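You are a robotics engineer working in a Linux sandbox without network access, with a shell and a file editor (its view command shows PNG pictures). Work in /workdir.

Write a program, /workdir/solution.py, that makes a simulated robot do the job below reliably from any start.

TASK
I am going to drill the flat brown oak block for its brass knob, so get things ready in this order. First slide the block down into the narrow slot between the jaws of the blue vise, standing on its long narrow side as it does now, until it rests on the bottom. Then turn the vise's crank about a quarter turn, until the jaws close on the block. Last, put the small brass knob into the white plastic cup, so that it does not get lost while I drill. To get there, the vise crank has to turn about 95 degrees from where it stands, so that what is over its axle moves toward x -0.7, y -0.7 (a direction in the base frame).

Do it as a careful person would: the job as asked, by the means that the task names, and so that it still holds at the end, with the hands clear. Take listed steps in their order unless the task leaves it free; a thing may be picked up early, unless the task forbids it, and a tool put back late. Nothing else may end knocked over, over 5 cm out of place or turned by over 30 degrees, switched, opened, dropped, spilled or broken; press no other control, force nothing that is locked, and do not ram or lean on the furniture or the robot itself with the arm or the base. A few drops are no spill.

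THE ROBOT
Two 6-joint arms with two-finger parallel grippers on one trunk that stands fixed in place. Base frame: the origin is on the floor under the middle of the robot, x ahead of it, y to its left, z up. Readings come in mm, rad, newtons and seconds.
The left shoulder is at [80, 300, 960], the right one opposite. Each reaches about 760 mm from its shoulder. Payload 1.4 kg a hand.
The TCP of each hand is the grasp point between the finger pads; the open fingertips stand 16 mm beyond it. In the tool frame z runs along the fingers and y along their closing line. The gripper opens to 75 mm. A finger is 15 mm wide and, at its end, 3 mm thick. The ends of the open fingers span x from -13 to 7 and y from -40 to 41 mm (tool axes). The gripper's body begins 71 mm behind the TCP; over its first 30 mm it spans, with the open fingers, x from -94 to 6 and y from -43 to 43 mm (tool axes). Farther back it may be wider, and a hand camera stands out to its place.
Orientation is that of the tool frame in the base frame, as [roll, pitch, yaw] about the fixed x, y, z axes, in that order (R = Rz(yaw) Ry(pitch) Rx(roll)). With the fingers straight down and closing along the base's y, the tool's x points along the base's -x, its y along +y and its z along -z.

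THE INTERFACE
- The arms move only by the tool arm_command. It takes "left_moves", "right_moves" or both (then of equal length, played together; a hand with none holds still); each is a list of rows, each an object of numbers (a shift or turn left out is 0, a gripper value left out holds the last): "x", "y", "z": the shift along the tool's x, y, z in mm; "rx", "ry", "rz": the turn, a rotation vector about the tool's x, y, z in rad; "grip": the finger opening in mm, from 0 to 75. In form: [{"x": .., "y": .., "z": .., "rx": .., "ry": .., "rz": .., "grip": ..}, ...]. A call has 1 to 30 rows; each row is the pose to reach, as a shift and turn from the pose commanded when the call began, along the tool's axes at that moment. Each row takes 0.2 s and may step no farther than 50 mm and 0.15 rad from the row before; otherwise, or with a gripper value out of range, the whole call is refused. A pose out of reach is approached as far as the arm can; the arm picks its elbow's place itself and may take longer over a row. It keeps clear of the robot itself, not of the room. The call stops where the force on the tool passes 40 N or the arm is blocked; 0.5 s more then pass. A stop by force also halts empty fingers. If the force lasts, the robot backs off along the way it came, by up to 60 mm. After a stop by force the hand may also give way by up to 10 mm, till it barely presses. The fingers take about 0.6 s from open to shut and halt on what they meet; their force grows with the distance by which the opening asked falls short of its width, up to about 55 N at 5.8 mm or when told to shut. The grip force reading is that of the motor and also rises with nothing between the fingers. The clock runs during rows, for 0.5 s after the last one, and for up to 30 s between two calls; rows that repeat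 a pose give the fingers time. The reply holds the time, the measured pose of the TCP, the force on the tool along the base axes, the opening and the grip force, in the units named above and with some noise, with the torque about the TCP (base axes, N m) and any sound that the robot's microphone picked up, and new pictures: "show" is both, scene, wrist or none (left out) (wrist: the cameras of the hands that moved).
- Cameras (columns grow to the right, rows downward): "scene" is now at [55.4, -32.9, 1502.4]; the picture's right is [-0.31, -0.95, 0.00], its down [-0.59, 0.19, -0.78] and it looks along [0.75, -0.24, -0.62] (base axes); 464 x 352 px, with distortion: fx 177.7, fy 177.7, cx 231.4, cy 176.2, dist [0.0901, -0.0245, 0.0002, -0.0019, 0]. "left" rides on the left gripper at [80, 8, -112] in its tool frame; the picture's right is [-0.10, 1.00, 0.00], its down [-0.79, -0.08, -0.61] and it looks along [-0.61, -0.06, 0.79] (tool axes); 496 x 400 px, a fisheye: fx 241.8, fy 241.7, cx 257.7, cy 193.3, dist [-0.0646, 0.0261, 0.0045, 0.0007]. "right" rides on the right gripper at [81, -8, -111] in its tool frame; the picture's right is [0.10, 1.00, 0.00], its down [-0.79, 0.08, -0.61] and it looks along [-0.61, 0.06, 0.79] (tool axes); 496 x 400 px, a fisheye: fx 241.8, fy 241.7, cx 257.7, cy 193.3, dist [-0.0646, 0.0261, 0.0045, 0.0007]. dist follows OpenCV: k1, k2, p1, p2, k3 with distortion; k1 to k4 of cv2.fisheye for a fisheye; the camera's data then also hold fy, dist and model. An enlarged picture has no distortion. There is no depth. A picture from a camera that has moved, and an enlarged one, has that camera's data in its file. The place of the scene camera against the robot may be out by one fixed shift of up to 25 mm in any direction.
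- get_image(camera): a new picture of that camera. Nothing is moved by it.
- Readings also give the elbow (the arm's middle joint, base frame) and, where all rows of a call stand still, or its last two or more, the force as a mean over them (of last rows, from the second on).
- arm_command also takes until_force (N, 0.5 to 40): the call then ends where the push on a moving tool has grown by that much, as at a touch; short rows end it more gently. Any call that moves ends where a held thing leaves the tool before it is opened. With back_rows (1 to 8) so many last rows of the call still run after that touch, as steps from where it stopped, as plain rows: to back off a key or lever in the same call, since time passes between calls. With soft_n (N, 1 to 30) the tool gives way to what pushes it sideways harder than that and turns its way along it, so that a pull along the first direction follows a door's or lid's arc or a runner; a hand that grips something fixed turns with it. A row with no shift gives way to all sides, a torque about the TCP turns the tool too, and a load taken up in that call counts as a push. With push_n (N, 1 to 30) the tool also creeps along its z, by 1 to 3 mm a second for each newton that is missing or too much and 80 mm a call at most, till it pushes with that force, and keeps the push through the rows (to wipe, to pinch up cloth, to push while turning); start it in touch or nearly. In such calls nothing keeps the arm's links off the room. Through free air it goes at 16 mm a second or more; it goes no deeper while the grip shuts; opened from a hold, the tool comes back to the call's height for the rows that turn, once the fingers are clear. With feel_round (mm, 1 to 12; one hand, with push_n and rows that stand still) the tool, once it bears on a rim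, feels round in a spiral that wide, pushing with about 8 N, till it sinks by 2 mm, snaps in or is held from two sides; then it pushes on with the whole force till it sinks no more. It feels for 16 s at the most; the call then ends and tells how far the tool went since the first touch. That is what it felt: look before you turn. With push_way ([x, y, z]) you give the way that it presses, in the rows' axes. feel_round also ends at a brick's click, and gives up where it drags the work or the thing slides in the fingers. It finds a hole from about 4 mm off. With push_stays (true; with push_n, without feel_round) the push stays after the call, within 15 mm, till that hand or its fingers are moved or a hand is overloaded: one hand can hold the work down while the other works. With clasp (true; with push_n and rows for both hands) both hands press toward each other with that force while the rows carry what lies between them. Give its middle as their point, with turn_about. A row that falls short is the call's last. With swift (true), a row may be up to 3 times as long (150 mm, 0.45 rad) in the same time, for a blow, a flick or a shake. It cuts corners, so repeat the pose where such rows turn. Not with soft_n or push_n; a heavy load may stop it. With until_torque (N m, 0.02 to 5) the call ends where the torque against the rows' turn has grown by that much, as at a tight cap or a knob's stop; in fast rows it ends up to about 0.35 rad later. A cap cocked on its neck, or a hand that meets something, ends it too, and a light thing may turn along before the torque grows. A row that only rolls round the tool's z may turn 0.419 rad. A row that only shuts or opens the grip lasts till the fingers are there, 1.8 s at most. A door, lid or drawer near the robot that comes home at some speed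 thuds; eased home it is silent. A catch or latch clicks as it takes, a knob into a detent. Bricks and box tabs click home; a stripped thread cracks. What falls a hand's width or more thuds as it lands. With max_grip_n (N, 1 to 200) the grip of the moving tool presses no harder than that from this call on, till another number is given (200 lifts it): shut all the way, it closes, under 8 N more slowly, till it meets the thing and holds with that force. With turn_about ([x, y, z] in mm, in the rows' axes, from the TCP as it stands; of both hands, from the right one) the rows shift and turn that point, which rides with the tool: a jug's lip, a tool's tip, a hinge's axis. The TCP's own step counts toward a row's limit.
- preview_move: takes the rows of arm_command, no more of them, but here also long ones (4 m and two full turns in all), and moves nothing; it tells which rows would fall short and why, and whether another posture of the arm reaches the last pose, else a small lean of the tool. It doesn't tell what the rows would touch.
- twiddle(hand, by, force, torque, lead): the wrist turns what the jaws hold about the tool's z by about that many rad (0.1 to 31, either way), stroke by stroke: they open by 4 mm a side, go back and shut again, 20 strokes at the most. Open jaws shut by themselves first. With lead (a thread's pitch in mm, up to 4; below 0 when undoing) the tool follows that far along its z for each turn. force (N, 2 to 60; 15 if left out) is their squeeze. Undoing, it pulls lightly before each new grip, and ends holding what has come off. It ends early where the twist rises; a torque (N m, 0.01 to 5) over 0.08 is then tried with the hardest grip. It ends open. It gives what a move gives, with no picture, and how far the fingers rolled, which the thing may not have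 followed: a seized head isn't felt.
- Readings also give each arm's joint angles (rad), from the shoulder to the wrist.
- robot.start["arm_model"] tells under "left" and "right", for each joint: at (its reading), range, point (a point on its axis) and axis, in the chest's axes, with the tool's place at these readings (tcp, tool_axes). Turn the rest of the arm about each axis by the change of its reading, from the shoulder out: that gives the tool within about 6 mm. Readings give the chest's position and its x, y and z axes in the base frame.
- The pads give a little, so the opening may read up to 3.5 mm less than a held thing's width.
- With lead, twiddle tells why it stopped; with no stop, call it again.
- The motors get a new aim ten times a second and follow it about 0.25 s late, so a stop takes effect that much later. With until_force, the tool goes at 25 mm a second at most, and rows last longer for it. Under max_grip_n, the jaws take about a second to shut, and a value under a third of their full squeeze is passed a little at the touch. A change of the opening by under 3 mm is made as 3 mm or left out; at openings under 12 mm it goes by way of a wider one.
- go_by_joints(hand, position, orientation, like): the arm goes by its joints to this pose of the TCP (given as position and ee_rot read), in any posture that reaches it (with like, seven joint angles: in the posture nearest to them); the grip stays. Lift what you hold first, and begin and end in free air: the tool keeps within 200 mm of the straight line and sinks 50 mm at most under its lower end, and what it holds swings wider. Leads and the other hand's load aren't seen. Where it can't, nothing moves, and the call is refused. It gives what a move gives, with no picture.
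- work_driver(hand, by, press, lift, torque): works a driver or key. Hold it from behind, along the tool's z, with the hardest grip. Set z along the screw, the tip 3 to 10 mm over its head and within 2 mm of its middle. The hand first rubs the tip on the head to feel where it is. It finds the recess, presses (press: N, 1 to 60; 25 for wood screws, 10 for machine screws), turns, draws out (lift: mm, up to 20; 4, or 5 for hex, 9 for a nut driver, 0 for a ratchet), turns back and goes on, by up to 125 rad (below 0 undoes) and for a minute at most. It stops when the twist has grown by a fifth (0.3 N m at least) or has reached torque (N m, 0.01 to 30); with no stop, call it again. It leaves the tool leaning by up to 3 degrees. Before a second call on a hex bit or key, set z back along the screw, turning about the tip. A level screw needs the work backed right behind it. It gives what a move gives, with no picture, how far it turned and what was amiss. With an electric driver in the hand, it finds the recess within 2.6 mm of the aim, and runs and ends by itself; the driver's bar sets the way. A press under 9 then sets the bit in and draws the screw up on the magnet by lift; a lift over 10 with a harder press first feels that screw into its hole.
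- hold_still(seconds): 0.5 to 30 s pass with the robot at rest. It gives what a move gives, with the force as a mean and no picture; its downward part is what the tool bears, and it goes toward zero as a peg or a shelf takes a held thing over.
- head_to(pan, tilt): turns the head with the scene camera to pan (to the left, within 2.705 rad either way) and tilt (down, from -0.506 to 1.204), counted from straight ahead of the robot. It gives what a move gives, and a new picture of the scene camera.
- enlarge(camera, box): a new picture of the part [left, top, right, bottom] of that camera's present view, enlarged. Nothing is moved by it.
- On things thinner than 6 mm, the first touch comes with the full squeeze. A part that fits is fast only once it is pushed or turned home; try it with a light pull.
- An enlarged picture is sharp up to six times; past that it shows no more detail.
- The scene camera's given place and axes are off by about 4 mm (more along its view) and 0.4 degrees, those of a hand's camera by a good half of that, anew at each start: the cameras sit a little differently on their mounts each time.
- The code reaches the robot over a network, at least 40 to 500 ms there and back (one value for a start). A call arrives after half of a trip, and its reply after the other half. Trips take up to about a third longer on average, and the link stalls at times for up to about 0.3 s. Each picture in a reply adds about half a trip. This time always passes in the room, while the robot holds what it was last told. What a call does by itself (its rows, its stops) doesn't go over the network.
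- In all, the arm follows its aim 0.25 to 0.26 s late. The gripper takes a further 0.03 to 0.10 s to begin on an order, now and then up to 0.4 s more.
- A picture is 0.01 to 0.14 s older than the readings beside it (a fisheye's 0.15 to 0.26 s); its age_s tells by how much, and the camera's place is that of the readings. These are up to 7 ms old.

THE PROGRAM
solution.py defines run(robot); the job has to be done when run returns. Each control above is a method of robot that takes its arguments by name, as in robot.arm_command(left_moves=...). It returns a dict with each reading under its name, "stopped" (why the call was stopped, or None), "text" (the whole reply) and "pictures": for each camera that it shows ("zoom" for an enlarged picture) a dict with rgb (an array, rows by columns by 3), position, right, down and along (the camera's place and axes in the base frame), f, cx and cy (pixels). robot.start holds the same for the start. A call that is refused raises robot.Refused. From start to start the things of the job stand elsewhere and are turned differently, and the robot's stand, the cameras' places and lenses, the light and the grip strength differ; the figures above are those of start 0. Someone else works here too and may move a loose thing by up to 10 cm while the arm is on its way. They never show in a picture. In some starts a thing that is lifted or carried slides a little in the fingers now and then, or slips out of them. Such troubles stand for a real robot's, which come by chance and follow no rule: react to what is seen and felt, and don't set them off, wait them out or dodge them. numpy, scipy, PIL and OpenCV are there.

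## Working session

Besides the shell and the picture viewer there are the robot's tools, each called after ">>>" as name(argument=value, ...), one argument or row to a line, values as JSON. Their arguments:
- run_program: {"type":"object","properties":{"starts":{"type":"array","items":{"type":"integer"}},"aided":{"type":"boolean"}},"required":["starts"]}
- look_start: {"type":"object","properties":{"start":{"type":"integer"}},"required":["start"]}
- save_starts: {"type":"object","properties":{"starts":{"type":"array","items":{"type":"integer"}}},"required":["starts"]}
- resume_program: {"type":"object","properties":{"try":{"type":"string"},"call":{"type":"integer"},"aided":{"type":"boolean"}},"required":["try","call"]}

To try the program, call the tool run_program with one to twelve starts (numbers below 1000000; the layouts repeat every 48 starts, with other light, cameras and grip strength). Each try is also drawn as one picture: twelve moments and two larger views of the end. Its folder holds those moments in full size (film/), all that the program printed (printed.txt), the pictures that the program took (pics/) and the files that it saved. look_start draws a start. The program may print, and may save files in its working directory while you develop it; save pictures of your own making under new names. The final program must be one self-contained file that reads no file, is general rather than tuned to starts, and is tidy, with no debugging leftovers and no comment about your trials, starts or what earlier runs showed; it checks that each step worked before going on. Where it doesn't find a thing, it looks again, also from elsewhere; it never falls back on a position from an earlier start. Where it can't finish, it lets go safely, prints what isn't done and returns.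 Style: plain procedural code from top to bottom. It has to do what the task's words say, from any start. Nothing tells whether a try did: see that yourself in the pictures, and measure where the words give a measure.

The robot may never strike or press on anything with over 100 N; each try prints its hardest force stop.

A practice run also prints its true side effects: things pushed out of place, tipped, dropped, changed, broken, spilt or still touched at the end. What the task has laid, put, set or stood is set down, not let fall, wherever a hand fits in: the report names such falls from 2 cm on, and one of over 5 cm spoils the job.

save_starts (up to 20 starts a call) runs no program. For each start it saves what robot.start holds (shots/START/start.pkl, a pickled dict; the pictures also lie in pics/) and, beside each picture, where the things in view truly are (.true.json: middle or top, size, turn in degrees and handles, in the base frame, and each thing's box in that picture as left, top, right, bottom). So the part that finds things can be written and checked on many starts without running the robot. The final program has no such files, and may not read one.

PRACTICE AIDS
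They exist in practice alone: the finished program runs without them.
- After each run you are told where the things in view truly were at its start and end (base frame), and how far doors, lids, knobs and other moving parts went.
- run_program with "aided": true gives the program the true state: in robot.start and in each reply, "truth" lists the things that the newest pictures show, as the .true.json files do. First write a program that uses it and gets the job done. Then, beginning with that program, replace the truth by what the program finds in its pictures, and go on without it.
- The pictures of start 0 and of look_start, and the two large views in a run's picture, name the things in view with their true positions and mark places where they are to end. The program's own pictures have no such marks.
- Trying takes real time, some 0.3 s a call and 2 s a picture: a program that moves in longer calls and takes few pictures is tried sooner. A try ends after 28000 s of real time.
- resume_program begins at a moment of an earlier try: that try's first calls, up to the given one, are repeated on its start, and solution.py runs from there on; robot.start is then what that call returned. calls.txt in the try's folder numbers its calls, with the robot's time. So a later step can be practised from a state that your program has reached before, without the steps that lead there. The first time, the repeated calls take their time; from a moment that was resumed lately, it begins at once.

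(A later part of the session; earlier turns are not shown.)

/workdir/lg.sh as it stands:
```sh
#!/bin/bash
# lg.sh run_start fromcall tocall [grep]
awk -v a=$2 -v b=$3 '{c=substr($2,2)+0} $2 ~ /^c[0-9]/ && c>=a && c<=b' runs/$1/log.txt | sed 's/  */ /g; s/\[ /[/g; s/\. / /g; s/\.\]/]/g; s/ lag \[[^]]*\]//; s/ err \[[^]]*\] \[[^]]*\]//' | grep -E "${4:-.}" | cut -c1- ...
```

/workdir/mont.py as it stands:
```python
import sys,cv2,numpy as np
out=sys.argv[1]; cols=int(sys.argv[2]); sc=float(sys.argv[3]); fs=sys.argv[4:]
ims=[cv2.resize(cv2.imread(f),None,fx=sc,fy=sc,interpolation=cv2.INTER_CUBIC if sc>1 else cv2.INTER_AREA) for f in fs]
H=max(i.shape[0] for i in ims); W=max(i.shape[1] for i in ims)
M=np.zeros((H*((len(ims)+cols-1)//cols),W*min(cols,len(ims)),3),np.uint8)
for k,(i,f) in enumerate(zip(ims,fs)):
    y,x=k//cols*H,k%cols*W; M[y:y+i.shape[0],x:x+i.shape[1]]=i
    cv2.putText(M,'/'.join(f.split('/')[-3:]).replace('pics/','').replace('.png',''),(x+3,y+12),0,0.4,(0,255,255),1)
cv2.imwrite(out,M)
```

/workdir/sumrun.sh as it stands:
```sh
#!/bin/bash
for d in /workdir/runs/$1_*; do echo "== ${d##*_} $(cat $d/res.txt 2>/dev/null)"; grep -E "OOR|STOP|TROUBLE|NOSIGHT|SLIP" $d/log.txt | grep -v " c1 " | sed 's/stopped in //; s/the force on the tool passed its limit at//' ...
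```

>>> run_program(
  starts=[30,11,74,23,34,18,21,13],
  aided=true,
)

```text
start 30: the program ran to its end; ended at 264 s after 187 calls; force stops 7, the hardest at 48 N; side effects: none; picture: runs/040_start30/film.png
truly, at the start (base frame, mm): oak block middle [656.0, -175.0, 917.0], turned -71.0 degrees; vise jaws top [731.0, -66.0, 958.0], turned -135.0 degrees; vise crank middle [625.0, 40.0, 960.0], turned to 0.0 degrees (shut 0.0, open 360.0); cabinet knob middle [629.0, -276.0, 893.0], turned 61.0 degrees; oil measuring cup middle [593.0, -371.0, 930.0], turned -45.0 degrees; drive sprocket middle [494.0, -468.0, 886.0], turned 45.0 degrees; drive sprocket middle [395.0, -567.0, 886.0], turned 45.0 degrees; rag cabinet top drawer middle [631.0, -419.0, 713.0], slid to -0.0 (shut 0.0, open 392.0); valve cover middle [543.0, -659.0, 902.0], turned 45.0 degrees; vise jaw middle [700.0, -35.0, 968.0], slid to 0.0 (shut 0.0, open 42.0)
truly, at the end (base frame, mm): oak block middle [683.0, -163.0, 917.0], turned -43.0 degrees; vise jaws top [731.0, -66.0, 958.0], turned -135.0 degrees; vise crank middle [625.0, 40.0, 960.0], turned to -0.0 degrees (shut 0.0, open 360.0); cabinet knob middle [629.0, -276.0, 893.0], turned 61.0 degrees; oil measuring cup middle [593.0, -371.0, 930.0], turned -45.0 degrees; drive sprocket middle [395.0, -567.0, 886.0], turned 45.0 degrees; drive sprocket middle [494.0, -468.0, 886.0], turned 45.0 degrees; valve cover middle [543.0, -659.0, 902.0], turned 45.0 degrees
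truly, parts that move: vise crank turns from 0 (shut) to 360 (open) degrees: 0 at the start, 0 to 0 on the way, -0 at the end; rag cabinet top drawer slides from 0 (shut) to 392 (open) mm: -0 at the start, -0 to -0 on the way, -0 at the end; vise jaw slides from 0 (shut) to 42 (open) mm: 0 at the start, 0 to 0.4 on the way, 0 at the end; rag cabinet second drawer slides from 0 (shut) to 392 (open) mm: 0 at the start, 0 to 0 on the way, 0 at the end
Trouble: stopped in row 4 (right hand): the force on the tool passed its limit at 40 N (the readings are from after the stop); the commanded pose is now the measured one
Trouble: stopped in row 2 (right hand): the force on the tool passed its limit at 42 N (the readings are from after the stop); the commanded pose is now the measured one
Trouble: stopped in row 2 (right hand): the force on the tool passed its limit at 48 N (the readings are from after the stop); the commanded pose is now the measured one
Trouble: stopped in row 4 (right hand): the force on the tool passed its limit at 42 N (the readings are from after the stop); the commanded pose is now the measured one
Trouble: stopped in row 6 (right hand): the force on the tool passed its limit at 40 N (the readings are from after the stop); the commanded pose is now the measured one
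Trouble: the hand does not get to the block
Trouble: stopped in row 2 (right hand): the force on the tool passed its limit at 42 N (the readings are from after the stop); the commanded pose is now the measured one
Trouble: stopped in row 4 (right hand): the force on the tool passed its limit at 40 N (the readings are from after the stop); the commanded pose is now the measured one
Not done: the block is not in the vise, the crank is not turned, the knob is not in the cup.
t 264 calls 187  53.4 c46 STOP row 4 (right hand):  40 N (the readings are from after the;  84.7 c69 STOP row 2 (right hand):  42 N (the readings are from after the; 116.4 c91 STOP row 2 (right hand):  48 N (the readings are from after the; 140.9 c105 STOP row 4 (right hand):  42 N (the readings are from after the;

start 11: the program ran to its end; ended at 254 s after 182 calls; force stops 0; side effects: none; picture: runs/040_start11/film.png
truly, at the start (base frame, mm): oak block middle [645.0, -181.0, 917.0], turned -91.0 degrees; vise jaws top [731.0, -66.0, 958.0], turned -135.0 degrees; vise crank middle [625.0, 40.0, 960.0], turned to 0.0 degrees (shut 0.0, open 360.0); cabinet knob middle [432.0, -385.0, 893.0], turned 35.0 degrees; oil measuring cup middle [560.0, -372.0, 930.0], turned -31.0 degrees; drive sprocket middle [472.0, -489.0, 886.0], turned 45.0 degrees; drive sprocket middle [373.0, -588.0, 886.0], turned 45.0 degrees; rag cabinet top drawer middle [631.0, -419.0, 713.0], slid to -0.0 (shut 0.0, open 392.0); valve cover middle [522.0, -680.0, 902.0], turned 45.0 degrees; vise jaw middle [700.0, -35.0, 968.0], slid to 0.0 (shut 0.0, open 42.0)
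truly, at the end (base frame, mm): oak block middle [735.0, -71.0, 995.0], turned -135.0 degrees; vise crank middle [605.0, 18.0, 925.0], turned to 99.6 degrees (shut 0.0, open 360.0); cabinet knob middle [544.0, -369.0, 897.0], turned 53.0 degrees; oil measuring cup middle [559.0, -372.0, 930.0], turned -31.0 degrees; drive sprocket middle [373.0, -588.0, 886.0], turned 45.0 degrees; drive sprocket middle [472.0, -489.0, 886.0], turned 45.0 degrees; valve cover middle [522.0, -680.0, 902.0], turned 45.0 degrees
truly, parts that move: vise crank turns from 0 (shut) to 360 (open) degrees: 0 at the start, -0.1 to 99.7 on the way, 99.6 at the end; rag cabinet top drawer slides from 0 (shut) to 392 (open) mm: -0 at the start, -0 to -0 on the way, -0 at the end; vise jaw slides from 0 (shut) to 42 (open) mm: 0 at the start, 0 to 1.2 on the way, 1.2 at the end; rag cabinet second drawer slides from 0 (shut) to 392 (open) mm: 0 at the start, 0 to 0 on the way, 0 at the end; spray bottle trigger turns from 0 (shut) to 20 (open) degrees: -0 at the start, -0 to -0 on the way, -0 at the end
Done.
t 252 calls 182 194.4 c140 STOP row 4 (left hand): the arm was blocked (hand on something o

start 74: the program ran to its end; ended at 214 s after 176 calls; force stops 0; side effects: none; picture: runs/040_start74/film.png
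truly, at the start (base frame, mm): oak block middle [574.0, -56.0, 917.0], turned -81.0 degrees; vise jaws top [564.0, 270.0, 958.0], turned -90.0 degrees; vise crank middle [413.0, 270.0, 960.0], turned to 0.0 degrees (shut 0.0, open 360.0); cabinet knob middle [571.0, -201.0, 893.0], turned -32.0 degrees; oil measuring cup middle [726.0, -144.0, 930.0], turned -142.0 degrees; vise jaw middle [519.0, 270.0, 968.0], slid to 0.0 (shut 0.0, open 42.0); drive sprocket middle [680.0, -314.0, 886.0], turned 90.0 degrees; drive sprocket middle [680.0, -454.0, 886.0], turned 90.0 degrees; sponge middle [734.0, 321.0, 896.0]
truly, at the end (base frame, mm): oak block middle [564.0, 272.0, 995.0], turned -96.0 degrees; vise crank middle [415.0, 240.0, 926.0], turned to 96.9 degrees (shut 0.0, open 360.0); cabinet knob middle [720.0, -139.0, 897.0], turned -42.0 degrees; oil measuring cup middle [728.0, -144.0, 930.0], turned -142.0 degrees; vise jaw middle [521.0, 270.0, 968.0], slid to 1.2 (shut 0.0, open 42.0)
truly, parts that move: vise crank turns from 0 (shut) to 360 (open) degrees: 0 at the start, -0.7 to 97.6 on the way, 96.9 at the end; vise jaw slides from 0 (shut) to 42 (open) mm: 0 at the start, 0 to 1.2 on the way, 1.2 at the end; rag cabinet top drawer slides from 0 (shut) to 392 (open) mm: -0 at the start, -0 to -0 on the way, -0 at the end; rag cabinet second drawer slides from 0 (shut) to 392 (open) mm: 0 at the start, 0 to 0 on the way, 0 at the end; spray bottle trigger turns from 0 (shut) to 20 (open) degrees: -0 at the start, -0 to -0 on the way, -0 at the end
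Done.
t 213 calls 176

start 23: the program ran to its end; ended at 191 s after 155 calls; force stops 0; side effects: none; picture: runs/040_start23/film.png
truly, at the start (base frame, mm): oak block middle [592.0, -144.0, 917.0], turned 45.0 degrees; vise jaws top [731.0, 4.0, 958.0], turned -135.0 degrees; vise crank middle [625.0, 111.0, 960.0], turned to 0.0 degrees (shut 0.0, open 360.0); cabinet knob middle [549.0, -215.0, 893.0], turned 37.0 degrees; oil measuring cup middle [650.0, -241.0, 930.0], turned -68.0 degrees; drive sprocket middle [457.0, -433.0, 886.0], turned 45.0 degrees; drive sprocket middle [359.0, -532.0, 886.0], turned 45.0 degrees; rag cabinet top drawer middle [631.0, -349.0, 713.0], slid to -0.0 (shut 0.0, open 392.0); valve cover middle [507.0, -624.0, 902.0], turned 45.0 degrees; vise jaw middle [700.0, 36.0, 968.0], slid to 0.0 (shut 0.0, open 42.0)
truly, at the end (base frame, mm): oak block middle [737.0, 2.0, 995.0], turned 45.0 degrees; vise crank middle [605.0, 89.0, 926.0], turned to 96.9 degrees (shut 0.0, open 360.0); cabinet knob middle [655.0, -245.0, 897.0], turned 34.0 degrees; oil measuring cup middle [650.0, -241.0, 930.0], turned -67.0 degrees; drive sprocket middle [359.0, -532.0, 886.0], turned 45.0 degrees; drive sprocket middle [457.0, -433.0, 886.0], turned 45.0 degrees; valve cover middle [507.0, -624.0, 902.0], turned 45.0 degrees; washer heat dial middle [-1.0, -748.0, 800.0], turned to -0.0 degrees (shut 0.0, open 80.0)
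truly, parts that move: vise crank turns from 0 (shut) to 360 (open) degrees: 0 at the start, 0 to 96.9 on the way, 96.9 at the end; rag cabinet top drawer slides from 0 (shut) to 392 (open) mm: -0 at the start, -0 to -0 on the way, -0 at the end; vise jaw slides from 0 (shut) to 42 (open) mm: 0 at the start, 0 to 1.2 on the way, 1.1 at the end; washer heat dial turns from 0 (shut) to 80 (open) degrees: -0 at the start, -0 to -0 on the way, -0 at the end; rag cabinet second drawer slides from 0 (shut) to 392 (open) mm: 0 at the start, 0 to 0 on the way, 0 at the end; spray bottle trigger turns from 0 (shut) to 20 (open) degrees: -0 at the start, -0 to -0 on the way, -0 at the end
Done.
t 190 calls 155

start 34: the program ran to its end; ended at 198 s after 155 calls; force stops 0; side effects: none; picture: runs/040_start34/film.png
truly, at the start (base frame, mm): oak block middle [600.0, -135.0, 917.0], turned 45.0 degrees; vise jaws top [696.0, -31.0, 958.0], turned -135.0 degrees; vise crank middle [589.0, 75.0, 960.0], turned to 0.0 degrees (shut 0.0, open 360.0); cabinet knob middle [637.0, -295.0, 893.0], turned -11.0 degrees; oil measuring cup middle [671.0, -185.0, 930.0], turned 39.0 degrees; drive sprocket middle [466.0, -425.0, 886.0], turned 45.0 degrees; drive sprocket middle [367.0, -524.0, 886.0], turned 45.0 degrees; rag cabinet top drawer middle [596.0, -384.0, 713.0], slid to -0.0 (shut 0.0, open 392.0); valve cover middle [515.0, -616.0, 902.0], turned 45.0 degrees; vise jaw middle [664.0, 0.0, 968.0], slid to 0.0 (shut 0.0, open 42.0)
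truly, at the end (base frame, mm): oak block middle [699.0, -34.0, 995.0], turned 46.0 degrees; vise crank middle [569.0, 54.0, 927.0], turned to 96.1 degrees (shut 0.0, open 360.0); cabinet knob middle [679.0, -176.0, 897.0], turned 8.0 degrees; oil measuring cup middle [680.0, -183.0, 930.0], turned 40.0 degrees; drive sprocket middle [367.0, -524.0, 886.0], turned 45.0 degrees; drive sprocket middle [466.0, -425.0, 886.0], turned 45.0 degrees; valve cover middle [515.0, -616.0, 902.0], turned 45.0 degrees; washer heat dial middle [-37.0, -784.0, 800.0], turned to -0.0 degrees (shut 0.0, open 80.0)
truly, parts that move: vise crank turns from 0 (shut) to 360 (open) degrees: 0 at the start, 0 to 96.1 on the way, 96.1 at the end; rag cabinet top drawer slides from 0 (shut) to 392 (open) mm: -0 at the start, -0 to -0 on the way, -0 at the end; vise jaw slides from 0 (shut) to 42 (open) mm: 0 at the start, 0 to 1.2 on the way, 1.2 at the end; spray bottle trigger turns from 0 (shut) to 20 (open) degrees: -0 at the start, -0 to -0 on the way, -0 at the end; rag cabinet second drawer slides from 0 (shut) to 392 (open) mm: 0 at the start, 0 to 0 on the way, 0 at the end; washer heat dial turns from 0 (shut) to 80 (open) degrees: -0 at the start, -0 to -0 on the way, -0 at the end
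Done.
t 196 calls 155

start 18: the program ran to its end; ended at 225 s after 162 calls; force stops 0; side effects: none; picture: runs/040_start18/film.png
truly, at the start (base frame, mm): oak block middle [624.0, -127.0, 917.0], turned -146.0 degrees; vise jaws top [731.0, 4.0, 958.0], turned -135.0 degrees; vise crank middle [625.0, 111.0, 960.0], turned to 0.0 degrees (shut 0.0, open 360.0); cabinet knob middle [530.0, -226.0, 893.0], turned 59.0 degrees; oil measuring cup middle [779.0, -204.0, 930.0], turned -158.0 degrees; drive sprocket middle [403.0, -488.0, 886.0], turned 45.0 degrees; drive sprocket middle [502.0, -389.0, 886.0], turned 45.0 degrees; rag cabinet top drawer middle [631.0, -349.0, 713.0], slid to -0.0 (shut 0.0, open 392.0); valve cover middle [552.0, -580.0, 902.0], turned 45.0 degrees; vise jaw middle [700.0, 36.0, 968.0], slid to 0.0 (shut 0.0, open 42.0)
truly, at the end (base frame, mm): oak block middle [736.0, 3.0, 995.0], turned -135.0 degrees; vise crank middle [605.0, 89.0, 927.0], turned to 96.5 degrees (shut 0.0, open 360.0); cabinet knob middle [795.0, -203.0, 897.0], turned 56.0 degrees; oil measuring cup middle [779.0, -205.0, 930.0], turned -157.0 degrees; drive sprocket middle [403.0, -488.0, 886.0], turned 45.0 degrees; drive sprocket middle [502.0, -389.0, 886.0], turned 45.0 degrees; valve cover middle [552.0, -580.0, 902.0], turned 45.0 degrees; washer heat dial middle [-1.0, -748.0, 800.0], turned to -0.0 degrees (shut 0.0, open 80.0)
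truly, parts that move: vise crank turns from 0 (shut) to 360 (open) degrees: 0 at the start, -0.2 to 96.5 on the way, 96.5 at the end; rag cabinet top drawer slides from 0 (shut) to 392 (open) mm: -0 at the start, -0 to -0 on the way, -0 at the end; vise jaw slides from 0 (shut) to 42 (open) mm: 0 at the start, 0 to 1.2 on the way, 1.2 at the end; washer heat dial turns from 0 (shut) to 80 (open) degrees: -0 at the start, -0 to -0 on the way, -0 at the end; rag cabinet second drawer slides from 0 (shut) to 392 (open) mm: 0 at the start, 0 to 0 on the way, 0 at the end; spray bottle trigger turns from 0 (shut) to 20 (open) degrees: -0 at the start, -0 to -0 on the way, -0 at the end; hand cleaner pump slides from 0 (shut) to 15 (open) mm: -0 at the start, -0 to -0 on the way, -0 at the end
Done.
t 223 calls 162

start 21: the program ran to its end; ended at 207 s after 176 calls; force stops 0; side effects: none; picture: runs/040_start21/film.png
truly, at the start (base frame, mm): oak block middle [627.0, -134.0, 917.0], turned -132.0 degrees; vise jaws top [767.0, 40.0, 958.0], turned -135.0 degrees; vise crank middle [660.0, 146.0, 960.0], turned to 0.0 degrees (shut 0.0, open 360.0); cabinet knob middle [485.0, -262.0, 893.0], turned -172.0 degrees; oil measuring cup middle [711.0, -221.0, 930.0], turned 76.0 degrees; drive sprocket middle [497.0, -394.0, 886.0], turned 45.0 degrees; drive sprocket middle [398.0, -493.0, 886.0], turned 45.0 degrees; valve cover middle [547.0, -585.0, 902.0], turned 45.0 degrees; rag cabinet top drawer middle [667.0, -313.0, 713.0], slid to -0.0 (shut 0.0, open 392.0); vise jaw middle [735.0, 71.0, 968.0], slid to 0.0 (shut 0.0, open 42.0)
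truly, at the end (base frame, mm): oak block middle [771.0, 37.0, 995.0], turned -135.0 degrees; vise crank middle [640.0, 124.0, 926.0], turned to 97.7 degrees (shut 0.0, open 360.0); cabinet knob middle [723.0, -215.0, 897.0], turned -170.0 degrees; oil measuring cup middle [711.0, -221.0, 930.0], turned 76.0 degrees; drive sprocket middle [398.0, -493.0, 886.0], turned 45.0 degrees; drive sprocket middle [497.0, -394.0, 886.0], turned 45.0 degrees; valve cover middle [547.0, -585.0, 902.0], turned 45.0 degrees; washer heat dial middle [34.0, -713.0, 800.0], turned to -0.0 degrees (shut 0.0, open 80.0)
truly, parts that move: vise crank turns from 0 (shut) to 360 (open) degrees: 0 at the start, -0.4 to 97.8 on the way, 97.7 at the end; rag cabinet top drawer slides from 0 (shut) to 392 (open) mm: -0 at the start, -0 to -0 on the way, -0 at the end; vise jaw slides from 0 (shut) to 42 (open) mm: 0 at the start, 0 to 1.3 on the way, 1.3 at the end; washer heat dial turns from 0 (shut) to 80 (open) degrees: -0 at the start, -0 to -0 on the way, -0 at the end; rag cabinet second drawer slides from 0 (shut) to 392 (open) mm: 0 at the start, 0 to 0 on the way, 0 at the end; spray bottle trigger turns from 0 (shut) to 20 (open) degrees: -0 at the start, -0 to -0 on the way, -0 at the end
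Done.
t 207 calls 176

start 13: the program ran to its end; ended at 234 s after 160 calls; force stops 0; side effects: none; picture: runs/040_start13/film.png
truly, at the start (base frame, mm): oak block middle [513.0, -233.0, 917.0], turned -131.0 degrees; vise jaws top [696.0, -31.0, 958.0], turned -135.0 degrees; vise crank middle [589.0, 75.0, 960.0], turned to 0.0 degrees (shut 0.0, open 360.0); oil measuring cup middle [664.0, -267.0, 930.0], turned 87.0 degrees; drive sprocket middle [424.0, -467.0, 886.0], turned 45.0 degrees; drive sprocket middle [325.0, -566.0, 886.0], turned 45.0 degrees; rag cabinet top drawer middle [596.0, -384.0, 713.0], slid to -0.0 (shut 0.0, open 392.0); valve cover middle [474.0, -658.0, 902.0], turned 45.0 degrees; vise jaw middle [664.0, 0.0, 968.0], slid to 0.0 (shut 0.0, open 42.0)
truly, at the end (base frame, mm): oak block middle [699.0, -36.0, 995.0], turned -135.0 degrees; vise crank middle [569.0, 54.0, 926.0], turned to 97.3 degrees (shut 0.0, open 360.0); cabinet knob middle [678.0, -268.0, 897.0], turned 38.0 degrees; oil measuring cup middle [670.0, -267.0, 930.0], turned 87.0 degrees; drive sprocket middle [325.0, -566.0, 886.0], turned 45.0 degrees; drive sprocket middle [424.0, -467.0, 886.0], turned 45.0 degrees; valve cover middle [474.0, -658.0, 902.0], turned 45.0 degrees
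truly, parts that move: vise crank turns from 0 (shut) to 360 (open) degrees: 0 at the start, -0.1 to 97.3 on the way, 97.3 at the end; rag cabinet top drawer slides from 0 (shut) to 392 (open) mm: -0 at the start, -0 to -0 on the way, -0 at the end; vise jaw slides from 0 (shut) to 42 (open) mm: 0 at the start, 0 to 1.2 on the way, 1.2 at the end; spray bottle trigger turns from 0 (shut) to 20 (open) degrees: -0 at the start, -0 to -0 on the way, -0 at the end; rag cabinet second drawer slides from 0 (shut) to 392 (open) mm: 0 at the start, 0 to 0 on the way, 0 at the end
Done.
t 232 calls 160
```

```bash
cd /workdir; ./sumrun.sh 040
```

```text
== start11 
190.2 c138 NOSIGHT crank sup 0.59 0.85 d [-3.9 -4.2 -0.8] err [-11.6 -21.3  10.3] [ 0.2 -1.8  1. ] angle 85.5 true 83.0 
194.4 c140 STOP row 4 (left hand): the arm was blocked (hand on something outside); the commanded pose is now the m
194.4 c140 TROUBLE in wind row 4 (left hand): the arm was blocked (hand on something outside); t
== start13 
== start18 
== start21 
== start23 
== start30 
 53.4 c46 STOP row 4 (right hand):  40 N (the readings are from after the
 53.4 c46 TROUBLE in move row 4 (right hand):  40 N (t
 84.7 c69 STOP row 2 (right hand):  42 N (the readings are from after the
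 84.7 c69 TROUBLE in move row 2 (right hand):  42 N (t
116.4 c91 STOP row 2 (right hand):  48 N (the readings are from after the
116.4 c91 TROUBLE in move row 2 (right hand):  48 N (t
== start34 
138.1 c114 NOSIGHT crank sup 0.59 0.83 d [ 0.1 -3.1  1.8] err [ -8.6 -13.7  10.2] [1.1 1.6 2.6] angle 85.5 true 83.8 jaw
== start74 
```

```bash
cd /workdir; ./lg.sh 040_start30 14 70 | cut -c1-140; python3 mont.py m.png 3 1 $(ls runs/040_start30/o0[3-6]*_block0.png | head -6)
```

```text
 7.1 c15 find block True [23.9 -130.2 -41.5] yaw 64.1 tilt 0.0 | true [23.5 -130 -41 ] yaw 64 tilt 0
 7.1 c15 PUSH
 10.7 c16 grip 0 -> 0.0
 16.9 c17 travel right [-3 3 -1 1 -2 -4]
 16.9 c18 sight block sup 0.92 0.94 d [-5.6 9.8 -2.6] [24.8 -130.2 -41.3] yaw 64.0 tilt 0.0 | true [23.5 -130 -41 ] yaw 64 tilt 0
 19.0 c20 move [30 -200 -14] miss [3.2 2.2 2 ] 0.7 F [1 0 0]
 19.0 c21 sight block sup 0.90 0.91 d [0.4 0.2 2.6] [25.4 -131.1 -44.5] yaw 64.1 tilt 0.0 | true [23.5 -130 -41 ] yaw 64 tilt 0
 21.3 c23 move [38 -189 -47] miss [0.9 -0.3 -0.2] 0.3 F [-7 0 -1]
 21.3 c24 sight block sup 0.93 0.93 d [2.5 1.2 -0.5] [25.1 -130.6 -44.5] yaw 64.0 tilt 0.0 | true [23.5 -130 -41 ] yaw 64 tilt 0
 24.2 c27 move [37 -189 -47] miss [4.4 1.9 7.1] 1.0 F [5 2 -1]
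 24.2 c28 sight block sup 0.95 0.93 d [0.5 -0.3 -1.4] [25.1 -131.1 -44.5] yaw 64.1 tilt 0.0 | true [23.5 -130 -41 ] yaw 64 tilt 0
 26.6 c31 move [38 -189 -47] miss [-1.7 -0.1 -3.9] 0.2 F [4 1 1]
 26.6 c32 sight block sup 0.97 0.91 d [1 -1 3.1] [25.1 -130.6 -44.5] yaw 64.0 tilt 0.0 | true [23.5 -130 -41 ] yaw 64 tilt 0
 32.1 c34 move [45 -173 -47] miss [-0.1 -0.3 -0.2] 0.4 F [8 2 1]
 39.9 c36 travel right [-2 0 -6 0 -4 -1]
 39.9 c37 inslot False 0.00 [25.1 -130.6 -44.5] yaw 64.0 tilt 0.0 | true [34.2 -102.5 -41 ] yaw -88 tilt 0
 39.9 c39 find block True [35.2 -102.1 -42.4] yaw -87.5 tilt 0.0 | true [34.2 -102.5 -41 ] yaw -88 tilt 0
 39.9 c39 plan askew 10 pitch 70 back -15 to [30 -180 -42.4]
 42.5 c40 grip 64.98131700797732 -> 65.3
 50.4 c42 travel right [-0 11 5 -1 7 2]
 50.4 c43 sight block sup 0.96 0.93 d [2.2 1.7 -4 ] [35.9 -101.7 -41.6] yaw -87.7 tilt 0.0 | true [34.2 -102.5 -41 ] yaw -88 tilt 0
 51.6 c44 move [23 -105 11] miss [0.5 -0.8 -2.1] 0.2 F [-4 -1 1]
 51.6 c45 sight block sup 0.93 0.86 d [0.1 5.8 1.8] [35.3 -102.1 -40.8] yaw -87.8 tilt 0.0 | true [34.2 -102.5 -41 ] yaw -88 tilt 0
 53.4 c46 STOP stopped in row 4 (right hand): the force on the tool passed its limit at 40 N (the readings are from after the
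 53.4 c46 TROUBLE in move stopped in row 4 (right hand): the force on the tool passed its limit at 40 N (t
 54.1 c47 grip 65.3 -> 65.3
 64.5 c50 travel right [2 -14 13 -11 -2 -10]
 64.5 c51 inslot False 0.00 [35.3 -102.1 -40.8] yaw -87.8 tilt 0.0 | true [34.2 -102.5 -41 ] yaw -88 tilt 0
 64.5 c53 find block True [34.3 -102.7 -41.5] yaw -87.5 tilt 0.0 | true [34.2 -102.5 -41 ] yaw -88 tilt 0
 64.5 c53 plan askew 10 pitch 70 back -15 to [30 -180 -41.5]
 66.7 c54 grip 64.98131700797732 -> 65.3
 74.7 c56 travel right [-2 28 0 10 -3 0]
 74.7 c57 sight block sup 0.95 0.91 d [0.5 11.8 -3.4] [34.6 -102.3 -41.2] yaw -87.2 tilt 0.0 | true [34.2 -102.5 -41 ] yaw -88 tilt 0
 76.9 c59 move [22 -105 12] miss [-1.3 0 -4.9] 0.9 F [-3 -1 0]
 76.9 c60 sight block sup 0.94 0.86 d [1.7 2.1 -0 ] [34.8 -102.6 -40.6] yaw -88.0 tilt 0.0 | true [34.2 -102.5 -41 ] yaw -88 tilt 0
 80.4 c63 move [49 -100 -18] miss [-1.1 -0.5 14.2] 2.1 F [-21 -5 6]
 80.4 c64 sight block sup 0.96 0.73 d [-2.2 2.9 2.4] [34.9 -102.1 -40.8] yaw -88.0 tilt 0.0 | true [34.2 -102.5 -41 ] yaw -88 tilt 0
 83.4 c67 move [50 -99 -18] miss [-3.4 -0 12.3] 1.7 F [-35 -2 14]
 83.4 c68 sight block sup 0.96 0.74 d [-2 1 3.5] [34.8 -102.6 -40.8] yaw -88.1 tilt 0.0 | true [34.2 -102.5 -41 ] yaw -88 tilt 0
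 84.7 c69 STOP stopped in row 2 (right hand): the force on the tool passed its limit at 42 N (the readings are from after the
 84.7 c69 TROUBLE in move stopped in row 2 (right hand): the force on the tool passed its limit at 42 N (t
 86.4 c70 grip 65.3 -> 65.3
```

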